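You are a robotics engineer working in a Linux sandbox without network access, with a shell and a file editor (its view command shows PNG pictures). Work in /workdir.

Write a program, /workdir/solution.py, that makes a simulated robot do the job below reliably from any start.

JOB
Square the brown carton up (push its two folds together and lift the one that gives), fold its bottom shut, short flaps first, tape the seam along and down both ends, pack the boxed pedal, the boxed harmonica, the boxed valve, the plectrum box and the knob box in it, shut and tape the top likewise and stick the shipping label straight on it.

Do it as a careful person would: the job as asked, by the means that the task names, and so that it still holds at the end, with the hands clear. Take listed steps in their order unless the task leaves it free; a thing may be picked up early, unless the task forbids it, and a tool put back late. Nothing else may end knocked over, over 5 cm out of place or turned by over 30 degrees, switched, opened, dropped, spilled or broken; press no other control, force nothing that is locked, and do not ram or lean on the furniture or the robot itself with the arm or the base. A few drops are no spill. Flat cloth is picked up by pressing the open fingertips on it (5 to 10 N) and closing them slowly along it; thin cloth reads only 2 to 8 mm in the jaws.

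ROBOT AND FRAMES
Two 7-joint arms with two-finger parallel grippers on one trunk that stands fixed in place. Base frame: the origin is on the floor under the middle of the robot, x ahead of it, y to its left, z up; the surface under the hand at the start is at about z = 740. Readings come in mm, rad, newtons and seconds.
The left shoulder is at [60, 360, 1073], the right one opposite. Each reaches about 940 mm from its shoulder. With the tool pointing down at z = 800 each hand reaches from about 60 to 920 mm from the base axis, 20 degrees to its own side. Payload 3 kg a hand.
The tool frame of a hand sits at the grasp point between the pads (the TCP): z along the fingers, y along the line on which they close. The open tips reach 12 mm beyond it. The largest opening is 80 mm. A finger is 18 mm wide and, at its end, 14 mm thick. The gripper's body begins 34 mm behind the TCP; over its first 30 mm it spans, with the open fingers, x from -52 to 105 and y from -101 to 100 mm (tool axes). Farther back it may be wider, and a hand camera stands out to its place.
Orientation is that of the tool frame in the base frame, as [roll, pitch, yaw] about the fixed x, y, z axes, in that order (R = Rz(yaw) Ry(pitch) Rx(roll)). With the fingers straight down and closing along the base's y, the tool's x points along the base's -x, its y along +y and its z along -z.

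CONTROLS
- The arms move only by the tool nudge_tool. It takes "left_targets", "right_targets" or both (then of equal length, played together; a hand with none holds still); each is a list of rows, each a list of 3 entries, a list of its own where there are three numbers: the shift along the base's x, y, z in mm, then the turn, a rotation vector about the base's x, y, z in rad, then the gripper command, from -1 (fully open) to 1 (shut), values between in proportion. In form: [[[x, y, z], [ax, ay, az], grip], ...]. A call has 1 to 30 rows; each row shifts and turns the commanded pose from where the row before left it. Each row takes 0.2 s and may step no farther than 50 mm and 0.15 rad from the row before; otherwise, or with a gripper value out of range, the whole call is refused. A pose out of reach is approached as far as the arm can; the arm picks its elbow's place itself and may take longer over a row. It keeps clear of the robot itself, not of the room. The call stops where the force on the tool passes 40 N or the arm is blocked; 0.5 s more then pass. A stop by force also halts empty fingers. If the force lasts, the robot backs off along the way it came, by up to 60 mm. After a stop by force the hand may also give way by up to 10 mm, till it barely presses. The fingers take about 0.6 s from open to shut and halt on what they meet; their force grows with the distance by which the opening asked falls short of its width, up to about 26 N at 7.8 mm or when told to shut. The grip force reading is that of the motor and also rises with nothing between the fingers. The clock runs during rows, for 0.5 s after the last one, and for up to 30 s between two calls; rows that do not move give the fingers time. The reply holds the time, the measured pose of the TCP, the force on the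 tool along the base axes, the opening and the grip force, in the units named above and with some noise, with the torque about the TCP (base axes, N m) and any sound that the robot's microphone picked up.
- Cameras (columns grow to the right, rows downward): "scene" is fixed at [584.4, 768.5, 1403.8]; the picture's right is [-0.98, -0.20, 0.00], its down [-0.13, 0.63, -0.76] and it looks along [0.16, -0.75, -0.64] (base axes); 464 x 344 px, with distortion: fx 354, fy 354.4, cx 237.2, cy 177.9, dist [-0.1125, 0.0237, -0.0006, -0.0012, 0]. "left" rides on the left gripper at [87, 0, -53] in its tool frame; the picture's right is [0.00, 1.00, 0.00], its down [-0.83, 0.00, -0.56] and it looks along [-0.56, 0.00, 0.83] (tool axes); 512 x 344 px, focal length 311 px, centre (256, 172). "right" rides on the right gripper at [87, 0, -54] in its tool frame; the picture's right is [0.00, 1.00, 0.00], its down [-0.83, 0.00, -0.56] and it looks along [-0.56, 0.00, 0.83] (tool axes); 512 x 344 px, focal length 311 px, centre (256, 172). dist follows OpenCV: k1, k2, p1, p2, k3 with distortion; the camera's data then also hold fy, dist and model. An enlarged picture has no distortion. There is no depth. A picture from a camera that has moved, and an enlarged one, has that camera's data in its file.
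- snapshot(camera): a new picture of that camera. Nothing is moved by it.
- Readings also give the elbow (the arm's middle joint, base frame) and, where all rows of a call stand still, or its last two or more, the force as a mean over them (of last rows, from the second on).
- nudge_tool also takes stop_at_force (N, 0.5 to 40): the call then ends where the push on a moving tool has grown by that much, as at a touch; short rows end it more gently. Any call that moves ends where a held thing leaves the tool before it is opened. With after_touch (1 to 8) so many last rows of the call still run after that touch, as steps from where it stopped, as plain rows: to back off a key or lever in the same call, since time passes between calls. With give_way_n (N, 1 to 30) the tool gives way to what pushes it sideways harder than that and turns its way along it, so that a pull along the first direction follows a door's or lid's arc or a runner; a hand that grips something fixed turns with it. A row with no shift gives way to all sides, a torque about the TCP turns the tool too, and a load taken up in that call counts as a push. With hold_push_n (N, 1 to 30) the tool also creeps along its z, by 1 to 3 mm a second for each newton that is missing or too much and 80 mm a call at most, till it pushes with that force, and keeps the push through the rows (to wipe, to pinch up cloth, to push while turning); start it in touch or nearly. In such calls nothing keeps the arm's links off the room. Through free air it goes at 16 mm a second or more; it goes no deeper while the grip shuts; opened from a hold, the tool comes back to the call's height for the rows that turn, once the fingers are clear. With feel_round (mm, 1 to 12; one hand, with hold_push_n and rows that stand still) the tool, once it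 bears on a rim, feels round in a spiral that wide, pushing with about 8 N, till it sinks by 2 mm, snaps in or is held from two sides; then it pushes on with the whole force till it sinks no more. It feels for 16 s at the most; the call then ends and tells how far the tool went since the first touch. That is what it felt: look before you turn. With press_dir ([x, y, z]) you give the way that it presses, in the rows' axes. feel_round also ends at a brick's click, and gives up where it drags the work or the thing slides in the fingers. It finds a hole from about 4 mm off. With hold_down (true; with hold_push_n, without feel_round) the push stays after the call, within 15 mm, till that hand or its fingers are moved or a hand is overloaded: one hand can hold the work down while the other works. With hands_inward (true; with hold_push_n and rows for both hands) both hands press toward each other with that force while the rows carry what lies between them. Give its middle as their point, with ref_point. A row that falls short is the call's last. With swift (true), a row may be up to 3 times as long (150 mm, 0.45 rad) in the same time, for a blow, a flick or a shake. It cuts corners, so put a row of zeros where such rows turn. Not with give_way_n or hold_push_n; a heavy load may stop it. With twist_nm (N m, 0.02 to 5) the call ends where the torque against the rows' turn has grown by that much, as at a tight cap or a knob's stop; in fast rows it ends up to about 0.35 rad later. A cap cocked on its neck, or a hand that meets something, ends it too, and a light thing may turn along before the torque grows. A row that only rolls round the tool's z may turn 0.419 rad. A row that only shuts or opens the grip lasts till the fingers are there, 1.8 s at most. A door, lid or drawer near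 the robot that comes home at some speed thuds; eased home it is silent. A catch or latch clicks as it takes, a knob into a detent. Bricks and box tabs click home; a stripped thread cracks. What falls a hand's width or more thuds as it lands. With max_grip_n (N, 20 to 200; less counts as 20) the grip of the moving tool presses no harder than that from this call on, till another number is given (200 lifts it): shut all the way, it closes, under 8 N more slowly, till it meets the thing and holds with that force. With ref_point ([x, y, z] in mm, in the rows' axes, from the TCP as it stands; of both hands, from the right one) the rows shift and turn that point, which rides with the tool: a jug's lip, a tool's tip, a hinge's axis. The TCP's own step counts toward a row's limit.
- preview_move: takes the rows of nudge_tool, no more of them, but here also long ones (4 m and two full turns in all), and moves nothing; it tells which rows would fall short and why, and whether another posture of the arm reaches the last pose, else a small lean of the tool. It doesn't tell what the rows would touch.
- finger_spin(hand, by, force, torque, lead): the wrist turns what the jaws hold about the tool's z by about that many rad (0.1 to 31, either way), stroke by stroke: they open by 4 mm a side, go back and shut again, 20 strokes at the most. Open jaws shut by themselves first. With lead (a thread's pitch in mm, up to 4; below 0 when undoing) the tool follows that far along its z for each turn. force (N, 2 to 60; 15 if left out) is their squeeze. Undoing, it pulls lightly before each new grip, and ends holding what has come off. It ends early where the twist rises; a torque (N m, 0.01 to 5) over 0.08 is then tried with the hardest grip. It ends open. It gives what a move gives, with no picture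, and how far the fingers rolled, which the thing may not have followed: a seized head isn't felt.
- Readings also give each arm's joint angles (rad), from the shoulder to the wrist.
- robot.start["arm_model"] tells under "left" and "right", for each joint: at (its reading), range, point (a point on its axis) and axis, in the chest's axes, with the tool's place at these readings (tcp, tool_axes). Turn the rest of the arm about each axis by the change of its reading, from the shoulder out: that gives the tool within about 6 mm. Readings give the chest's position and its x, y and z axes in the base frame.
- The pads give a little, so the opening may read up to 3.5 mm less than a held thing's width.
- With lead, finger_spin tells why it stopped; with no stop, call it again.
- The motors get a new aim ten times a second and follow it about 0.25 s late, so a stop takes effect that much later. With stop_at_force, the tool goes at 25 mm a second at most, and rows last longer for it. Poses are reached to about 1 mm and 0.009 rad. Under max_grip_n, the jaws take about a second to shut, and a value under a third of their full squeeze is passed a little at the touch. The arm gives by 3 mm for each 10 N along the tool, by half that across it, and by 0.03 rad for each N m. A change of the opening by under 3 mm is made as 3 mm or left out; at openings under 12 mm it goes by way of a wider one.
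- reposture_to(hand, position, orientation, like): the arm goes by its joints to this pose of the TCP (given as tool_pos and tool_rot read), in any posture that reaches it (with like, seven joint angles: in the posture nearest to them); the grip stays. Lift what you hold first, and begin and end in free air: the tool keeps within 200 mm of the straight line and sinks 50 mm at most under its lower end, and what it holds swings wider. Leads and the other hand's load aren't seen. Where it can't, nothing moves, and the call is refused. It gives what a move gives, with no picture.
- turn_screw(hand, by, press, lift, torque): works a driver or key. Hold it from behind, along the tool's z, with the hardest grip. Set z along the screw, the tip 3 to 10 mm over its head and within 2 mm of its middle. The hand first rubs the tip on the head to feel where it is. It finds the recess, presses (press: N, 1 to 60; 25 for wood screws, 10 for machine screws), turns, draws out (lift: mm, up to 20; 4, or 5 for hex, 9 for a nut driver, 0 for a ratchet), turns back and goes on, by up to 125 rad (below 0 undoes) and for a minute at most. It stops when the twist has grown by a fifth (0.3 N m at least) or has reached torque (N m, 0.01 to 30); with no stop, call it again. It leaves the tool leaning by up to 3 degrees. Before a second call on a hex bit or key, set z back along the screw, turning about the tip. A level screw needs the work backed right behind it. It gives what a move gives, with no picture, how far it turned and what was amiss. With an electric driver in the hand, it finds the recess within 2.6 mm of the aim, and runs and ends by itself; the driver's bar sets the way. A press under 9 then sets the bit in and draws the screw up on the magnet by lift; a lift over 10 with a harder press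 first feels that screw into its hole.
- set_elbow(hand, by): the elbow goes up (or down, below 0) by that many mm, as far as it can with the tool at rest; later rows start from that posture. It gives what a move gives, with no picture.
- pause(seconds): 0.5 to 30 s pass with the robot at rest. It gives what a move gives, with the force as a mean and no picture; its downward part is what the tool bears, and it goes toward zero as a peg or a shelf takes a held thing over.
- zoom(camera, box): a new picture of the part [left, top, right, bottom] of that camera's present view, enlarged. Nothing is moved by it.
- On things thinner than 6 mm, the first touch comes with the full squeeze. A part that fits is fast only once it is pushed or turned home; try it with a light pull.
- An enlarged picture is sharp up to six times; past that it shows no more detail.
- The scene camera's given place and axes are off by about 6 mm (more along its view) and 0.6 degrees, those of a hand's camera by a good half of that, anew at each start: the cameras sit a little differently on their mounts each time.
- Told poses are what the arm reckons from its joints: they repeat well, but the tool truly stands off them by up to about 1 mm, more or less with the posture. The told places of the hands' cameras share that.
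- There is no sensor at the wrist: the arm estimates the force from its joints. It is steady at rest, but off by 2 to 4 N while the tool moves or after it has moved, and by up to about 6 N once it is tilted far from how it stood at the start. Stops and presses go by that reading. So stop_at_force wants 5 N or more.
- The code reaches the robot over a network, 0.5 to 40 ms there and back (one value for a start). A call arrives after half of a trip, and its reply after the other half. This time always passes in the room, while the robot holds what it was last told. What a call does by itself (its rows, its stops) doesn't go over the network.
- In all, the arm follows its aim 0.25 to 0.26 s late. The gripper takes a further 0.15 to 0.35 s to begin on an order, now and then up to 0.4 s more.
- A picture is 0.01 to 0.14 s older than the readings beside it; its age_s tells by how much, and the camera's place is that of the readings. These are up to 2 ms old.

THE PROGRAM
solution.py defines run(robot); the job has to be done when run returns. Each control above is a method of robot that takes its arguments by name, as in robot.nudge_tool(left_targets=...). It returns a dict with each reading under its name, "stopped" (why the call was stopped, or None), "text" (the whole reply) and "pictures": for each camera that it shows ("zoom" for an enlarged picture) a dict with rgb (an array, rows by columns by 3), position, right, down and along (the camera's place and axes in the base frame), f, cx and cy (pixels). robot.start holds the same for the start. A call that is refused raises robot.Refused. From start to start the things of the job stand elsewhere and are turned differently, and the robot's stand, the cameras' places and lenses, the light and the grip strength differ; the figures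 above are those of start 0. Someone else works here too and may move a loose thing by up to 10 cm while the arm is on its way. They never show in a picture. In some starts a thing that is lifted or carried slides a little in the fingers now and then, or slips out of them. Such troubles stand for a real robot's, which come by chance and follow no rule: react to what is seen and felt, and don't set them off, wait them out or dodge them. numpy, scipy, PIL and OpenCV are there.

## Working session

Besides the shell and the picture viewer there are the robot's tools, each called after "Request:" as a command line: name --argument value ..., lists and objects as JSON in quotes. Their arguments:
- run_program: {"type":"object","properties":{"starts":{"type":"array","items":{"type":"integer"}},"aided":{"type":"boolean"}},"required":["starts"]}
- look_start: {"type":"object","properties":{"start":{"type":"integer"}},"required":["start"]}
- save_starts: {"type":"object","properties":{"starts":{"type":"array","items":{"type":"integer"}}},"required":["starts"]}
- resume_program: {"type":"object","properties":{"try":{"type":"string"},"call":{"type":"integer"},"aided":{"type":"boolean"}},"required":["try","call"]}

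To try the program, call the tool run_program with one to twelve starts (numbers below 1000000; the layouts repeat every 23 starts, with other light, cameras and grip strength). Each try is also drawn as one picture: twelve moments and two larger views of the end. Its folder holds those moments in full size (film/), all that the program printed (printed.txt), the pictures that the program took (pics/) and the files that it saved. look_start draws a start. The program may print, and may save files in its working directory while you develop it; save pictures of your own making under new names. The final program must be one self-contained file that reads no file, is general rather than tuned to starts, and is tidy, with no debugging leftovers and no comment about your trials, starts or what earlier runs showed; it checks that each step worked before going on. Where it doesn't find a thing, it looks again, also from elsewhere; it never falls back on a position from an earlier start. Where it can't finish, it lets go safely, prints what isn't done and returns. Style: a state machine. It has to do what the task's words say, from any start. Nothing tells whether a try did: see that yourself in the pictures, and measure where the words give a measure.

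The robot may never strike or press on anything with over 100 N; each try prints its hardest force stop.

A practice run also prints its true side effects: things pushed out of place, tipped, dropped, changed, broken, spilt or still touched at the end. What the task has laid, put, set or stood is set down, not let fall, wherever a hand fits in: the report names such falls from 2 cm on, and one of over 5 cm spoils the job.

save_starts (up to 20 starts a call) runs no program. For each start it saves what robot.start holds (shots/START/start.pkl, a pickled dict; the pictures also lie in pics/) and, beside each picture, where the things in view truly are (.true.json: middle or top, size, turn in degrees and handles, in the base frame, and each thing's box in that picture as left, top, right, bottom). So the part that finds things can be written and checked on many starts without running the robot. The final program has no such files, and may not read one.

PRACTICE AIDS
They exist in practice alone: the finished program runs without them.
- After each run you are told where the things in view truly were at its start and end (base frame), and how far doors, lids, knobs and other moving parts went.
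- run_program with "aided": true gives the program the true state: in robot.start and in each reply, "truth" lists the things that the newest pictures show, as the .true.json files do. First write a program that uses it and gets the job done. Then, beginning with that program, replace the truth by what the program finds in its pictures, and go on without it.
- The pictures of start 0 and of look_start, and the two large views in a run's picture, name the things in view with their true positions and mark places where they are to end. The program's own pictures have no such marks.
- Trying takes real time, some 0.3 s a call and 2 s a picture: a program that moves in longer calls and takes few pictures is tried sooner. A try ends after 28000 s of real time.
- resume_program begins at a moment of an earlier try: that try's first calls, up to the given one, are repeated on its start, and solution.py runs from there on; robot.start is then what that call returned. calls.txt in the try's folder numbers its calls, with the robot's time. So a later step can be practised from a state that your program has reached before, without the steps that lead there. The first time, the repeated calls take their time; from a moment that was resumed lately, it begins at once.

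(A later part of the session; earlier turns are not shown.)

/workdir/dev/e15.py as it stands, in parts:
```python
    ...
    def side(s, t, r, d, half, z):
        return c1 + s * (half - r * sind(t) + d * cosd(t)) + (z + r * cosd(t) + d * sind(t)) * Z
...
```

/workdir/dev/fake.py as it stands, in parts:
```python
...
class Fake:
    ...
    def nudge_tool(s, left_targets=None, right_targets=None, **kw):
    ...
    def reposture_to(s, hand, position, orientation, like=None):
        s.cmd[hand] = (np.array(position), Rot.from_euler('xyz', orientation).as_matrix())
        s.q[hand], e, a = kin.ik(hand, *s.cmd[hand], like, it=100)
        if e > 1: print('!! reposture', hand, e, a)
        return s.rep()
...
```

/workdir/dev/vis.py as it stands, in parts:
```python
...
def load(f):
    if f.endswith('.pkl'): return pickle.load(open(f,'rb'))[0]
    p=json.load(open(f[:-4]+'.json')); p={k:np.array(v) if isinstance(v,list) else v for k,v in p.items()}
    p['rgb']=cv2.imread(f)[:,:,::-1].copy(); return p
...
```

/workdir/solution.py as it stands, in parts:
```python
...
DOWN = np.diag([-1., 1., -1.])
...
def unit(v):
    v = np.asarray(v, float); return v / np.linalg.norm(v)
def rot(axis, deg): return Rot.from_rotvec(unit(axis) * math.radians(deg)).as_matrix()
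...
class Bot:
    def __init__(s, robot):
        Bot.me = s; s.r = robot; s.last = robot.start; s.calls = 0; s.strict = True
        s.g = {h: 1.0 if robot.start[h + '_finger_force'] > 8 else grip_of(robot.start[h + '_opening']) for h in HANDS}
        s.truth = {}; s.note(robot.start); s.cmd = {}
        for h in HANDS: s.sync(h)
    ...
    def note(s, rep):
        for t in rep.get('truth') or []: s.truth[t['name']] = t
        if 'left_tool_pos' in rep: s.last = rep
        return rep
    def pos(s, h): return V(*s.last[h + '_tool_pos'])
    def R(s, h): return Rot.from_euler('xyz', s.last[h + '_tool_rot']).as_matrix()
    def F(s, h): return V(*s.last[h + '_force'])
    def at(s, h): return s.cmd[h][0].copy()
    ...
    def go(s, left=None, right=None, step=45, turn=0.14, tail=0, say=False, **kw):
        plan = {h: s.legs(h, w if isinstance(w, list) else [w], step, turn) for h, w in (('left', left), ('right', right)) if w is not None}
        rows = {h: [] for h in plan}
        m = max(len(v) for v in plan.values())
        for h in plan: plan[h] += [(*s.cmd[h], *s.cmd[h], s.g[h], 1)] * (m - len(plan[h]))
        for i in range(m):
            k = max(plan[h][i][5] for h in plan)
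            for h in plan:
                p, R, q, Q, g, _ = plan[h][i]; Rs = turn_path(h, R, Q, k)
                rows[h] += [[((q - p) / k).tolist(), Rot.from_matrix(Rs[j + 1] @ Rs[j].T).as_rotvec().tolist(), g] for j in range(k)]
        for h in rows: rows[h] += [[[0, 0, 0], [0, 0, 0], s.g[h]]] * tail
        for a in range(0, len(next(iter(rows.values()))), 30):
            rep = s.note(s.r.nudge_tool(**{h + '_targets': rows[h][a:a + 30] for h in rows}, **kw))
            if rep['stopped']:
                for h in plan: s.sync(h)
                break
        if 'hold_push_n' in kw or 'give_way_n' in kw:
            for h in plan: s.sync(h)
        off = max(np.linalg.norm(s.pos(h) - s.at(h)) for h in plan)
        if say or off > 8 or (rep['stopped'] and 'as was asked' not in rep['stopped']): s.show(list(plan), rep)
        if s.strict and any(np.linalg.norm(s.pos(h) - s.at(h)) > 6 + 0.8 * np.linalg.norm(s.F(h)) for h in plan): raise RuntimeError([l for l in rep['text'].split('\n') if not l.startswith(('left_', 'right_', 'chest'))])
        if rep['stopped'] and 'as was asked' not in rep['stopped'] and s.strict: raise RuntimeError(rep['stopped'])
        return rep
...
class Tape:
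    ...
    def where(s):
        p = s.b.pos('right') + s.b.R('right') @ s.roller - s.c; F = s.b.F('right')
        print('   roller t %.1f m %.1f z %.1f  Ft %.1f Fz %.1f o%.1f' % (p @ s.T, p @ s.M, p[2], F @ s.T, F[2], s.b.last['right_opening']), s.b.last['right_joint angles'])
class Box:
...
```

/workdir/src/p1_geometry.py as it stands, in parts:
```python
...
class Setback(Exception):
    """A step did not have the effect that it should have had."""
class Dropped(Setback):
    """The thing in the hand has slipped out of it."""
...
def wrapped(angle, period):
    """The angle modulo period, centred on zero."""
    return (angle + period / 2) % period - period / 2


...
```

```bash
cd /workdir && python - <<'EOF'
import pickle,glob
for f in sorted(glob.glob('runs/0[1-5]*_start0/*.pkl')):
    try: d=pickle.load(open(f,'rb'))
    except Exception: continue
    T=d[1] if isinstance(d,tuple) else d.get('truth')
    w={t['name'][13:17]:t['now'] for t in T or [] if 'wall' in t['name']}
    if w and f[5:8] in('011','012','031','043','047','048','053','057'): print(f[5:8],f[16:-4],w,end='; ')
EOF
echo; ls runs | head -20; cat runs/01[01]_start0/printed.txt | cut -c1-200; grep -h -i "wall" runs/057_start0/*.txt | head
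```

```text
011 again {'righ': 61.1, 'back': 118.9, 'left': 61.1}; 011 dwell {'righ': 74.5, 'back': 105.5, 'left': 74.5}; 011 rel140 {'back': 97.3, 'left': 82.7}; 011 rel160 {'back': 92.0, 'left': 88.0}; 011 top140 {'back': 45.0, 'left': 135.0}; 011 top160 {'back': 45.0, 'left': 135.0}; 012 g0 {'left': 2.0, 'back': 178.0}; 012 g1 {'left': 2.0, 'back': 178.0}; 012 g2 {'left': 2.0, 'back': 178.0}; 012 g3 {'left': 2.0, 'back': 178.0}; 012 g4 {'left': 2.0, 'back': 178.0}; 012 g5 {'left': 2.0, 'back': 178.0}; 012 g6 {'left': 2.0, 'back': 178.0}; 012 g7 {'left': 2.0, 'back': 178.0}; 031 down {'left': 90.4, 'righ': 90.4, 'back': 89.6}; 031 end {'righ': 90.4, 'left': 90.4}; 031 free {'righ': 90.4, 'left': 90.4}; 031 mid {'left': 89.8, 'righ': 89.8, 'back': 90.2}; 031 moved {'left': 88.2, 'righ': 88.2, 'back': 91.8}; 031 t1 {'left': 89.8, 'righ': 89.8, 'back': 90.2}; 031 t2 {'left': 89.9, 'righ': 89.9, 'back': 90.1}; 031 t3 {'left': 89.9, 'righ': 89.9, 'back': 90.1}; 043 end {'left': 90.8, 'back': 89.2}; 043 held {'left': 90.8, 'back': 89.1}; 043 long {'back': 89.1, 'left': 90.9, 'righ': 90.9}; 043 short {'back': 91.3, 'righ': 88.7, 'left': 88.7}; 043 splayed {'back': 92.4, 'left': 87.6, 'righ': 87.6}; 043 yawed {'left': 88.0, 'back': 92.0, 'righ': 88.0}; 047 end {'left': 90.8, 'back': 89.2, 'righ': 90.8}; 047 n0 {'back': 89.2, 'righ': 90.8, 'left': 90.8}; 047 n1 {'back': 89.2, 'righ': 90.8, 'left': 90.8}; 047 n2 {'back': 89.2, 'righ': 90.8, 'left': 90.8}; 047 n3 {'back': 89.2, 'righ': 90.8, 'left': 90.8}; 047 n5 {'left': 90.8, 'back': 89.2, 'righ': 90.8}; 047 near {'left': 90.8, 'back': 89.2}; 047 top {'left': 90.8, 'back': 89.2, 'righ': 90.8}; 048 end {'back': 89.3, 'righ': 90.7, 'left': 90.7}; 048 splayed {'back': 89.3, 'righ': 90.7, 'left': 90.7}; 048 top {'righ': 90.8, 'back':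 89.2, 'left': 90.8}; 048 up {'back': 89.2, 'left': 90.8, 'righ': 90.8}; 048 upright {'back': 89.2, 'righ': 90.8}; 053 end {'back': 89.3, 'righ': 90.7}; 053 feeder {'back': 89.3, 'righ': 90.7}; 053 n2 {'back': 89.3, 'left': 90.7, 'righ': 90.7}; 053 n4 {'back': 89.3, 'left': 90.7, 'righ': 90.7}; 053 n5 {'back': 89.3, 'righ': 90.7}; 053 near {'righ': 90.7, 'back': 89.3}; 057 a {'back': 89.3, 'righ': 90.7, 'left': 90.7}; 057 b {'back': 89.3, 'righ': 90.7, 'left': 90.7}; 057 c {'back': 89.3, 'righ': 90.7, 'left': 90.7}; 057 d {'back': 89.3, 'righ': 90.7, 'left': 90.7}; 057 e {'back': 89.3, 'righ': 90.7, 'left': 90.7}; 057 end {'back': 89.3, 'righ': 90.7, 'left': 90.7}; 057 f {'back': 89.3, 'righ': 90.7, 'left': 90.7}; 057 g {'back': 89.3, 'righ': 90.7, 'left': 90.7}; 057 h {'back': 89.3, 'righ': 90.7, 'left': 90.7}; 
003_start0
004_start0
005_start0
006_start0
007_start0
008_start0
009_start0
010_start0
011_start0
012_start0
013_start0
014_start0
015_start0
016_start0
017_start0
018_start0
019_start0
020_start0
021_start0
022_start0
t7 l p[739. 162. 755.] e14 F[-0. 23.  4.] o40.0 r p[ 731. -226.  757.] e15 F[ -2. -25.  -0.] o0.0 
t10 r p[ 730. -224.  777.] e15 F[  1. -24.  -2.] o0.0 
t14 l p[736. 164. 754.] e3 F[ 1.  4. -1.] o40.0 r p[ 728. -154.  881.] e4 F[-1. -6. -3.] o0.0 
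> s60 t14 ([741, 41, 742], -88.0, 0) bw=119 lw=61
> rel t19 ([740, 40, 742], -88.0, 0) bw=161 lw=19
t24 l p[624.  -0. 763.] e1 F[-0. -0. -3.] o0.0 
t25 l p[625.  -0. 757.] e0 F[-0.  0.  0.] o0.0 stopped in row 4 (left hand): the force on the tool changed by as much as was asked; the c
t26 l p[624.  -2. 757.] e5 F[ 2. -0. 10.] o0.0 
t31 r p[724. -76. 908.] e6 F[-4. -4.  6.] o0.0 
> o90 t31 ([738, 49, 742], -87.0, 0) bw=92 lw=88
t33 r p[719.   4. 888.] e8 F[-6.  1.  9.] o0.0 
> o120 t33 ([738, 49, 742], -87.0, 0) bw=60
> rel120 t38 ([738, 49, 742], -87.0, 0) bw=123 lw=57 rw=57
> later t38 ([738, 49, 742], -87.0, 0) bw=123 lw=57 rw=57
t53 r p[731.   2. 881.] e1 F[-0. -2. -2.] o0.0 
> again t57 ([738, 49, 742], -87.0, 0) bw=119 lw=61 rw=61
t61 r p[731.   2. 881.] e1 F[-2. -4. -1.] o0.0 
> dwell t86 ([738, 49, 742], -87.0, 0) bw=106 lw=74 rw=74
t91 r p[733.  30. 854.] e10 F[ -2. -12.  13.] o0.0 
> top140 t91 ([740, 57, 742], -85.0, 0) bw=45 lw=135
> rel140 t96 ([740, 57, 742], -85.0, 0) bw=97 lw=83
t102 r p[736.  41. 850.] e0 F[-1. -3.  3.] o0.0 stopped in row 21 (right hand): the force on the tool passed its limit at 40 N (the readin
> top160 t102 ([743, 71, 742], -83.0, 0) bw=45 lw=135
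> rel160 t108 ([743, 72, 742], -83.0, 0) bw=92 lw=88
```

```bash
cd /workdir
cat > src/p3_arms.py <<'EOF'
# ---------------------------------------------------------------------------- arms

@dataclass(frozen=True)
class Aim:
    """A place, an orientation and an opening for a hand; None leaves it as it is."""
    at: np.ndarray = None
    axes: np.ndarray = None
    opening: float = None

    def moved(self, shift):
        return replace(self, at=self.at + shift)

    def backed(self, distance):
        return self.moved(-distance * self.axes[:, 2])


def shoulder(hand):
    return vec(60, 360 * SIDE[hand], 1073)


def in_reach(hand, aim):
    flange = shoulder(hand) - aim.backed(207).at
    along = flange @ aim.axes[:, 2]
    return math.hypot(along, math.sqrt(flange @ flange - along ** 2) - 88) < 692


def leaned(hand, aim):
    """The aim, with the wrist leaned toward the shoulder as far as is needed to reach it."""
    axis = np.cross(aim.at - shoulder(hand), Z)
    for angle in range(40):
        trial = replace(aim, axes=rot(axis, angle) @ aim.axes)
        if in_reach(hand, trial):
            break
    return trial


def turning(hand, start, end, count):
    """Orientations from start to end, going round the way that the wrist can."""
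    def swing_and_twist(axes):
        axis = np.cross(-Z, axes[:, 2])
        swing = unit(axis + 1e-12) * math.atan2(np.linalg.norm(axis), -axes[2, 2])
        rest = Rotation.from_rotvec(-swing).as_matrix() @ axes @ DOWN
        middle = -1.45 * SIDE[hand]
        return np.r_[swing, middle + wrapped(math.atan2(rest[1, 0], rest[0, 0]) - middle, 2 * math.pi)]

    path = np.linspace(swing_and_twist(start), swing_and_twist(end), count + 1)
    return Rotation.from_rotvec(path[:, :3]) * Rotation.from_rotvec(np.outer(path[:, 3], Z))


def both(aim_for):
    """A stage for both hands from a function of the hand and its side."""
    return {hand: aim_for(hand, side) for hand, side in SIDE.items()}


class Arms:
    """Moves the hands through aims and keeps track of what they were last told."""

    def __init__(self, robot):
        self.robot = robot
        self.reply = robot.start
        self.aim = {hand: self.pose(hand) for hand in SIDE}
        self.heard = ""

    def pose(self, hand):
        axes = Rotation.from_euler("xyz", self.reply[hand + "_tool_rot"]).as_matrix()
        return Aim(vec(*self.reply[hand + "_tool_pos"]), axes, self.reply[hand + "_opening"])

    def force(self, hand):
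        return vec(*self.reply[hand + "_force"])

    def resync(self, hand):
        self.aim[hand] = replace(self.pose(hand), opening=self.aim[hand].opening)

    def rows(self, stages, step, turn):
        """The rows of nudge_tool that lead through the stages, by hand."""
        rows = {hand: [] for stage in stages for hand in stage}
        for stage in stages:
            legs, count = {}, 1
            for hand in rows:
                start = self.aim[hand]
                asked = {name: value for name, value in vars(stage.get(hand, start)).items() if value is not None}
                self.aim[hand] = end = replace(start, **asked)
                legs[hand] = start, end
                path = turning(hand, start.axes, end.axes, 12)
                swing = 12.2 * math.degrees((path[1:] * path[:-1].inv()).magnitude().max())
                count = max(count, math.ceil(math.dist(start.at, end.at) / step), math.ceil(swing / turn))
            for hand, (start, end) in legs.items():
                path = turning(hand, start.axes, end.axes, count)
                grip = float(np.clip(1 - end.opening / 40, -1, 1))
                rows[hand] += [[((end.at - start.at) / count).tolist(), spin.tolist(), grip]
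                               for spin in (path[1:] * path[:-1].inv()).as_rotvec()]
        return rows

    def go(self, *stages, step=45, turn=8, wait=0, strict=True, **options):
        """Go through the stages ({hand: Aim}), step mm and turn degrees a row, then stand for wait rows.

        Returns whether a touch that was asked for ended the move.
        """
        rows = self.rows(list(stages) + [{}] * wait, step, turn)
        for first in range(0, max(map(len, rows.values())), 30):
            targets = {hand + "_targets": own[first:first + 30] for hand, own in rows.items()}
            self.reply = self.robot.nudge_tool(**targets, **options)
            self.heard += "".join(line for line in self.reply["text"].splitlines() if "heard" in line)
            stopped = self.reply["stopped"] or ""
            short = [hand for hand in rows if math.dist(self.pose(hand).at, self.aim[hand].at)
                     > 6 + 0.8 * np.linalg.norm(self.force(hand))]
            if stopped:
                break
        touched = "as was asked" in stopped
        for hand in rows:
            if stopped or hand in short or "hold_push_n" in options:
                self.resync(hand)
        if strict and "left the tool" in stopped:
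            raise Dropped(stopped)
        if strict and not touched and (stopped or short and "hold_push_n" not in options):
            raise Setback(stopped or f"the {short[0]} hand did not get to its aim")
        return touched

    def move(self, hand, *aims, **options):
        return self.go(*({hand: aim} for aim in aims), **options)

    def shift(self, hand, by, **options):
        return self.move(hand, self.aim[hand].moved(by), **options)

    def grip(self, hand, opening):
        """Open or shut the fingers; returns the opening that they came to."""
        self.move(hand, Aim(opening=opening), wait=5)
        return self.pose(hand).opening

    def pause(self, seconds):
        self.reply = self.robot.pause(seconds=seconds)

    def hold_down(self, hand, force, **options):
        self.move(hand, Aim(), wait=5, hold_push_n=force, hold_down=True, **options)

    def lift_off(self, hand, height=45):
        self.shift(hand, height * Z, step=10, strict=False)
        self.resync(hand)

    def park(self, *hands):
        """Raise the hands, bring them to their own sides, and give the arms their usual posture."""
        def raised(aim):
            return aim.moved(max(0, 1000 - aim.at[2]) * Z)

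        rest = both(lambda hand, side: Aim(vec(500, 360 * side, 1080), DOWN, 80))
        away = [hand for hand in hands or SIDE if math.dist(self.aim[hand].at, rest[hand].at) > 1]
        if away:
            self.go({hand: raised(self.aim[hand]) for hand in away}, {hand: rest[hand] for hand in away}, strict=False)
        usual = vec(0, -0.15, 0, 2.3, 0, 1, 0)
        for hand in away:
            if np.abs(self.reply[hand + "_joint angles"] - usual).max() > 0.45:
                self.reply = self.robot.reposture_to(hand=hand, position=rest[hand].at.tolist(),
                                                     orientation=[math.pi, 0, math.pi], like=usual.tolist())
                self.resync(hand)


EOF
python - <<'EOF'
import sys; sys.path.insert(0,'/workdir/dev'); import kin, numpy as np
for h,s in (('left',1),('right',-1)): print(kin.ik(h,np.array([500,360*s,1080.]),np.diag([-1.,1,-1]),[0,-.15,0,2.3,0,1,0]))
EOF
grep -h "heard" runs/05[35]*/printed.txt | head -3
```

```text
(array([ 2.19665150e-05, -3.30530939e-01,  6.17151669e-06,  2.40139465e+00,
       -1.09034891e-05,  1.07074995e+00,  5.90422230e-05]), np.float64(0.03519246934978876), np.float64(0.001333524326020123))
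(array([-3.65962412e-05, -3.30507824e-01, -6.35334326e-05,  2.40119223e+00,
       -1.99578560e-05,  1.07088619e+00, -9.30617650e-05]), np.float64(0.03518007807711552), np.float64(0.0013343837989209415))
215 -72 48 [215.2 -72. ] 0.0 -8.0 22.0 ['heard: snap']
```

```bash
cd /workdir && sed -i 's/usual = vec(0, -0.15, 0, 2.3, 0, 1, 0)/usual = vec(0, -0.33, 0, 2.4, 0, 1.07, 0)/' src/p3_arms.py; for r in 046 047 051 052 053 055; do echo "== $r"; cut -c1-75 runs/${r}_start0/printed.txt | grep -v "^>" | tail -24; done; tail -12 runs/055_start0/solution.py | head -8
```

```text
== 046
t289 l p[621. -10. 965.] e13 F[ 1. -1. -4.] o60.0 
t297 l p[705.  44. 934.] e0 F[-4.  2. 22.] o0.0 
   roller t 27.2 m -2.5 h 11.2  Ft 1.3 Fz 0.3 o22.0 [-0.12, 0.04, 0.56, 2.2
   roller t 103.7 m -2.8 h 9.9  Ft 1.9 Fz -3.7 o22.0 [-0.01, -0.22, 0.64, 2
   roller t 119.8 m -2.5 h 4.1  Ft 6.2 Fz 0.9 o21.8 [0.01, -0.24, 0.66, 2.7
   roller t 119.5 m 0.8 h -3.3  Ft 17.5 Fz 11.2 o22.8 [0.01, -0.2, 0.66, 2.
t316 r p[403.   8. 959.] e9 F[-26.   2.   9.] o30.8 
   roller t 119.4 m 2.1 h -59.1  Ft 25.6 Fz 8.8 o30.8 [-0.02, 0.04, 0.66, 2
t319 r p[433.   4. 999.] e11 F[-29.  -3.  19.] o30.8 
   roller t 117.3 m -4.7 h -53.6  Ft 28.7 Fz 19.4 o30.8 [-0.02, -0.08, 0.64
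t320 r p[ 436.    4. 1000.] e0 F[-3. -2. -8.] o23.6 stopped in row 2 (right
ERR stopped in row 2 (right hand): the force on the tool passed its limit a
== 047
t289 l p[621. -10. 965.] e13 F[ 1. -1. -4.] o60.0 
t297 l p[705.  44. 934.] e0 F[-4.  2. 22.] o0.0 
   roller t 25.8 m -2.3 h 8.3  Ft 0.6 Fz -0.5 o22.4 [-0.12, 0.05, 0.56, 2.2
   roller t 102.2 m -1.7 h 5.6  Ft 1.8 Fz -3.7 o22.6 [-0.0, -0.19, 0.65, 2.
   roller t 126.1 m -2.0 h -7.9  Ft 1.4 Fz -6.9 o21.8 [0.02, -0.21, 0.66, 2
126.0   roller t 124.4 m -2.0 h -9.2  Ft 4.2 Fz -5.8 o21.8 [0.02, -0.21, 0.
124.5   roller t 124.0 m -1.8 h -9.4  Ft 7.1 Fz -6.3 o21.8 [0.02, -0.2, 0.6
123.0   roller t 123.0 m -1.6 h -9.9  Ft 7.3 Fz -7.0 o22.0 [0.02, -0.2, 0.6
121.5   roller t 121.7 m -1.6 h -10.7  Ft 8.0 Fz -5.2 o22.0 [0.02, -0.2, 0.
120.0   roller t 120.7 m -1.2 h -10.7  Ft 8.3 Fz -5.9 o22.4 [0.02, -0.19, 0
   roller t 120.3 m -1.5 h -43.2  Ft 5.5 Fz -5.1 o22.4 [-0.0, -0.07, 0.66, 
   roller t 119.9 m -2.3 h -75.3  Ft 7.7 Fz -4.6 o22.4 [-0.01, 0.06, 0.64, 
   roller t 118.8 m -1.5 h -72.3  Ft 4.5 Fz -8.5 o22.4 [-0.03, -0.02, 0.62,
   roller t 125.6 m 0.2 h -71.5  Ft 15.7 Fz -0.3 o22.6 [-0.04, -0.03, 0.6, 
   roller t 130.7 m 2.4 h -68.0  Ft 20.7 Fz 7.5 o23.6 [-0.06, -0.01, 0.58, 
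   roller t 166.3 m -1.8 h -72.4  Ft 1.3 Fz -7.3 o22.2 [-0.02, -0.1, 0.6, 2
t332 l p[706.  45. 967.] e12 F[ 0.  1. -1.] o0.0 
t346 r p[ 730. -310.  771.] e3 F[ 0. -1. -3.] o22.0 
t352 l p[490.   1. 967.] e1 F[ 1.  3. -0.] o80.0 
t353 l p[ 620.  -11. 1087.] e1 F[ 1.  0. -1.] o80.0 
== 051
t577 l p[532.   5. 904.] e1 F[-1. -2. -2.] o0.0 r p[814. -30. 904.] e1 F[ 2
t583 l p[586.  -1. 833.] e4 F[5. 0. 4.] o0.0 r p[754. -23. 829.] e3 F[-5.  
t585 l p[582.  -2. 830.] e3 F[5. 1. 3.] o0.0 r p[757. -24. 829.] e3 F[-7.  
t587 l p[582.  -2. 830.] e2 F[5. 1. 2.] o0.0 r p[757. -24. 828.] e3 F[-7.  
t588 l p[582.  -2. 830.] e2 F[5. 1. 2.] o0.0 r p[757. -24. 828.] e3 F[-7.  
   box [670.7 -12.  792. ] 8.0
t622 l p[657.  37. 866.] e5 F[ 2. -3. 10.] o0.0 r p[685. -61. 866.] e5 F[-2
t622 l p[657.  36. 862.] e7 F[ 2. -4. 12.] o0.0 r p[685. -60. 861.] e7 F[-0
   box [670.7 -12.  792. ] 8.0
t642 l p[613.  -4. 858.] e0 F[-4.  4. 23.] o58.2 
   box [670.7 -12.  792. ] 8.0
   roller t -142.1 m -0.8 h -62.4  Ft 0.9 Fz -7.3 o21.8 [0.11, 1.04, 0.2, 1
   roller t -121.7 m -2.8 h -62.6  Ft -4.7 Fz -8.8 o22.4 [0.09, 0.93, 0.23,
   roller t -121.1 m -3.2 h -5.4  Ft -2.1 Fz -8.8 o22.4 [0.09, 0.84, 0.23, 
   roller t -108.5 m -1.7 h 11.5  Ft -5.0 Fz 0.8 o22.8 [0.08, 0.77, 0.24, 1
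   roller t -55.8 m -1.1 h 13.2  Ft -3.1 Fz 1.6 o28.2 [0.05, 0.56, 0.3, 1.6
== 052
   roller t -120.0 m -3.3 h -5.4  Ft -2.7 Fz -8.7 o22.4 [0.09, 0.84, 0.22, 
   roller t -121.6 m -2.6 h 6.6  Ft -0.8 Fz -7.1 o22.2 [0.09, 0.85, 0.22, 1
   roller t -117.9 m -2.3 h 10.6  Ft 0.0 Fz -6.3 o22.0 [0.09, 0.83, 0.22, 1
   roller t -116.5 m -1.6 h 12.6  Ft -2.1 Fz -5.8 o22.0 [0.09, 0.82, 0.23, 
-108 13   roller t -112.5 m -1.6 h 15.1  Ft -3.3 Fz -3.2 o22.0 [0.08, 0.79,
-103 13   roller t -101.9 m -1.2 h 16.2  Ft -0.1 Fz -0.5 o22.0 [0.08, 0.78,
-98 13   roller t -96.7 m -1.6 h 16.2  Ft -1.0 Fz -0.6 o21.8 [0.08, 0.76, 0
-98 11   roller t -96.4 m -1.5 h 16.2  Ft -1.2 Fz 2.0 o21.8 [0.08, 0.76, 0.
-92 11   roller t -91.4 m -1.1 h 16.1  Ft -0.5 Fz 3.0 o21.8 [0.08, 0.74, 0.
-92 9.5   roller t -91.5 m -1.0 h 15.9  Ft -0.6 Fz 6.5 o21.8 [0.08, 0.74, 0
-85 9.5   roller t -84.0 m -0.6 h 15.9  Ft -1.0 Fz 6.8 o21.8 [0.07, 0.72, 0
-75 9.5   roller t -74.6 m -0.9 h 16.0  Ft -0.6 Fz 8.0 o21.8 [0.07, 0.69, 0
-60 9.5   roller t -59.7 m -0.8 h 16.2  Ft -0.7 Fz 5.6 o21.8 [0.06, 0.64, 0
== 053
   roller t -49.0 m -1.8 h 11.9  Ft -0.3 Fz -1.1 o21.8 [0.05, 0.56, 0.3, 1.
t678 l p[613.  -2. 893.] e11 F[ 0.  1. -2.] o59.6 
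t686 l p[700.  45. 860.] e0 F[-5.  3. 21.] o0.0 
   roller t 30.7 m -2.7 h 9.0  Ft -0.8 Fz -2.8 o22.4 [0.07, 0.14, 0.42, 2.2
   roller t 105.9 m -3.4 h 5.4  Ft 0.6 Fz -3.3 o22.6 [0.19, 0.05, 0.5, 2.67
   roller t 130.3 m -3.8 h -9.2  Ft 1.3 Fz -5.4 o21.8 [0.21, 0.06, 0.52, 2.
126.0   roller t 126.8 m -3.8 h -8.6  Ft 2.1 Fz -6.8 o21.8 [0.21, 0.07, 0.5
124.5   roller t 125.4 m -3.9 h -8.0  Ft 3.8 Fz -7.2 o21.8 [0.2, 0.07, 0.52
123.0   roller t 123.8 m -3.0 h -8.6  Ft 3.0 Fz -8.8 o21.8 [0.2, 0.07, 0.51
121.5   roller t 123.0 m -3.8 h -9.2  Ft 4.1 Fz -8.1 o21.8 [0.2, 0.08, 0.51
120.0   roller t 123.0 m -4.0 h -9.8  Ft 5.6 Fz -8.9 o21.8 [0.2, 0.07, 0.51
118.5   roller t 122.3 m -3.8 h -10.4  Ft 7.5 Fz -8.5 o22.0 [0.2, 0.07, 0.5
   roller t 122.3 m -2.9 h -42.7  Ft 5.2 Fz -5.2 o22.0 [0.2, 0.2, 0.49, 2.6
   roller t 121.8 m -3.7 h -75.0  Ft 5.4 Fz -5.8 o22.0 [0.2, 0.32, 0.46, 2.
   roller t 127.0 m -4.1 h -74.2  Ft 2.7 Fz -8.0 o22.0 [0.16, 0.2, 0.48, 2.
   roller t 138.3 m -3.8 h -74.1  Ft 2.8 Fz -8.5 o22.0 [0.12, 0.15, 0.48, 2
   roller t 144.6 m -3.6 h -74.2  Ft 7.1 Fz -4.7 o22.0 [0.1, 0.15, 0.48, 2.
   roller t 176.1 m -3.1 h -74.4  Ft 0.5 Fz -7.7 o22.0 [0.12, 0.1, 0.5, 2.5
t722 l p[700.  46. 895.] e10 F[ 1.  1. -1.] o0.0 
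t736 r p[ 721. -310.  770.] e4 F[ 0.  1. -6.] o21.8 
t743 l p[484.  15. 913.] e1 F[2. 2. 0.] o79.6 
== 055
185 -72 48 [185.  -72.4] 1.0 -7.0 22.0 []
200 -72 48 [200.1 -72.6] -0.0 -8.0 22.0 []
215 -72 48 [215.2 -72. ] 0.0 -8.0 22.0 ['heard: snap']
230 -72 48 [229.9 -72.5] 1.0 -8.0 22.0 []
250 -60 48 [250.6 -59.4] 1.0 -8.0 22.0 []
250 -20 48 [250.2 -20.1] 1.0 -10.0 22.0 []
    b = Bot(robot); k = Box(670.7, -12, 8, 843); b.strict = False
    ROLLER = ROLLER - 4.1 * V(cosd(17.4), 0, -sind(17.4))
    for n, (t, h, th) in enumerate(((185, -72, 48), (200, -72, 48), (215, -72, 48), (230, -72, 48), (250, -60, 48), (250, -20, 48))):
        rep = b.go(right=gun_at(k, t, h, th), step=5, turn=.05); p = roller(b, k); F = b.F('right')
        print(t, h, th, p, (F @ k.T).round(), F[2].round(), b.last['right_opening'], heard(rep))
        zoom_on(b, 'n%d' % n, k.P(150, 0, -50), 50)
_run = run
def run(robot):
```

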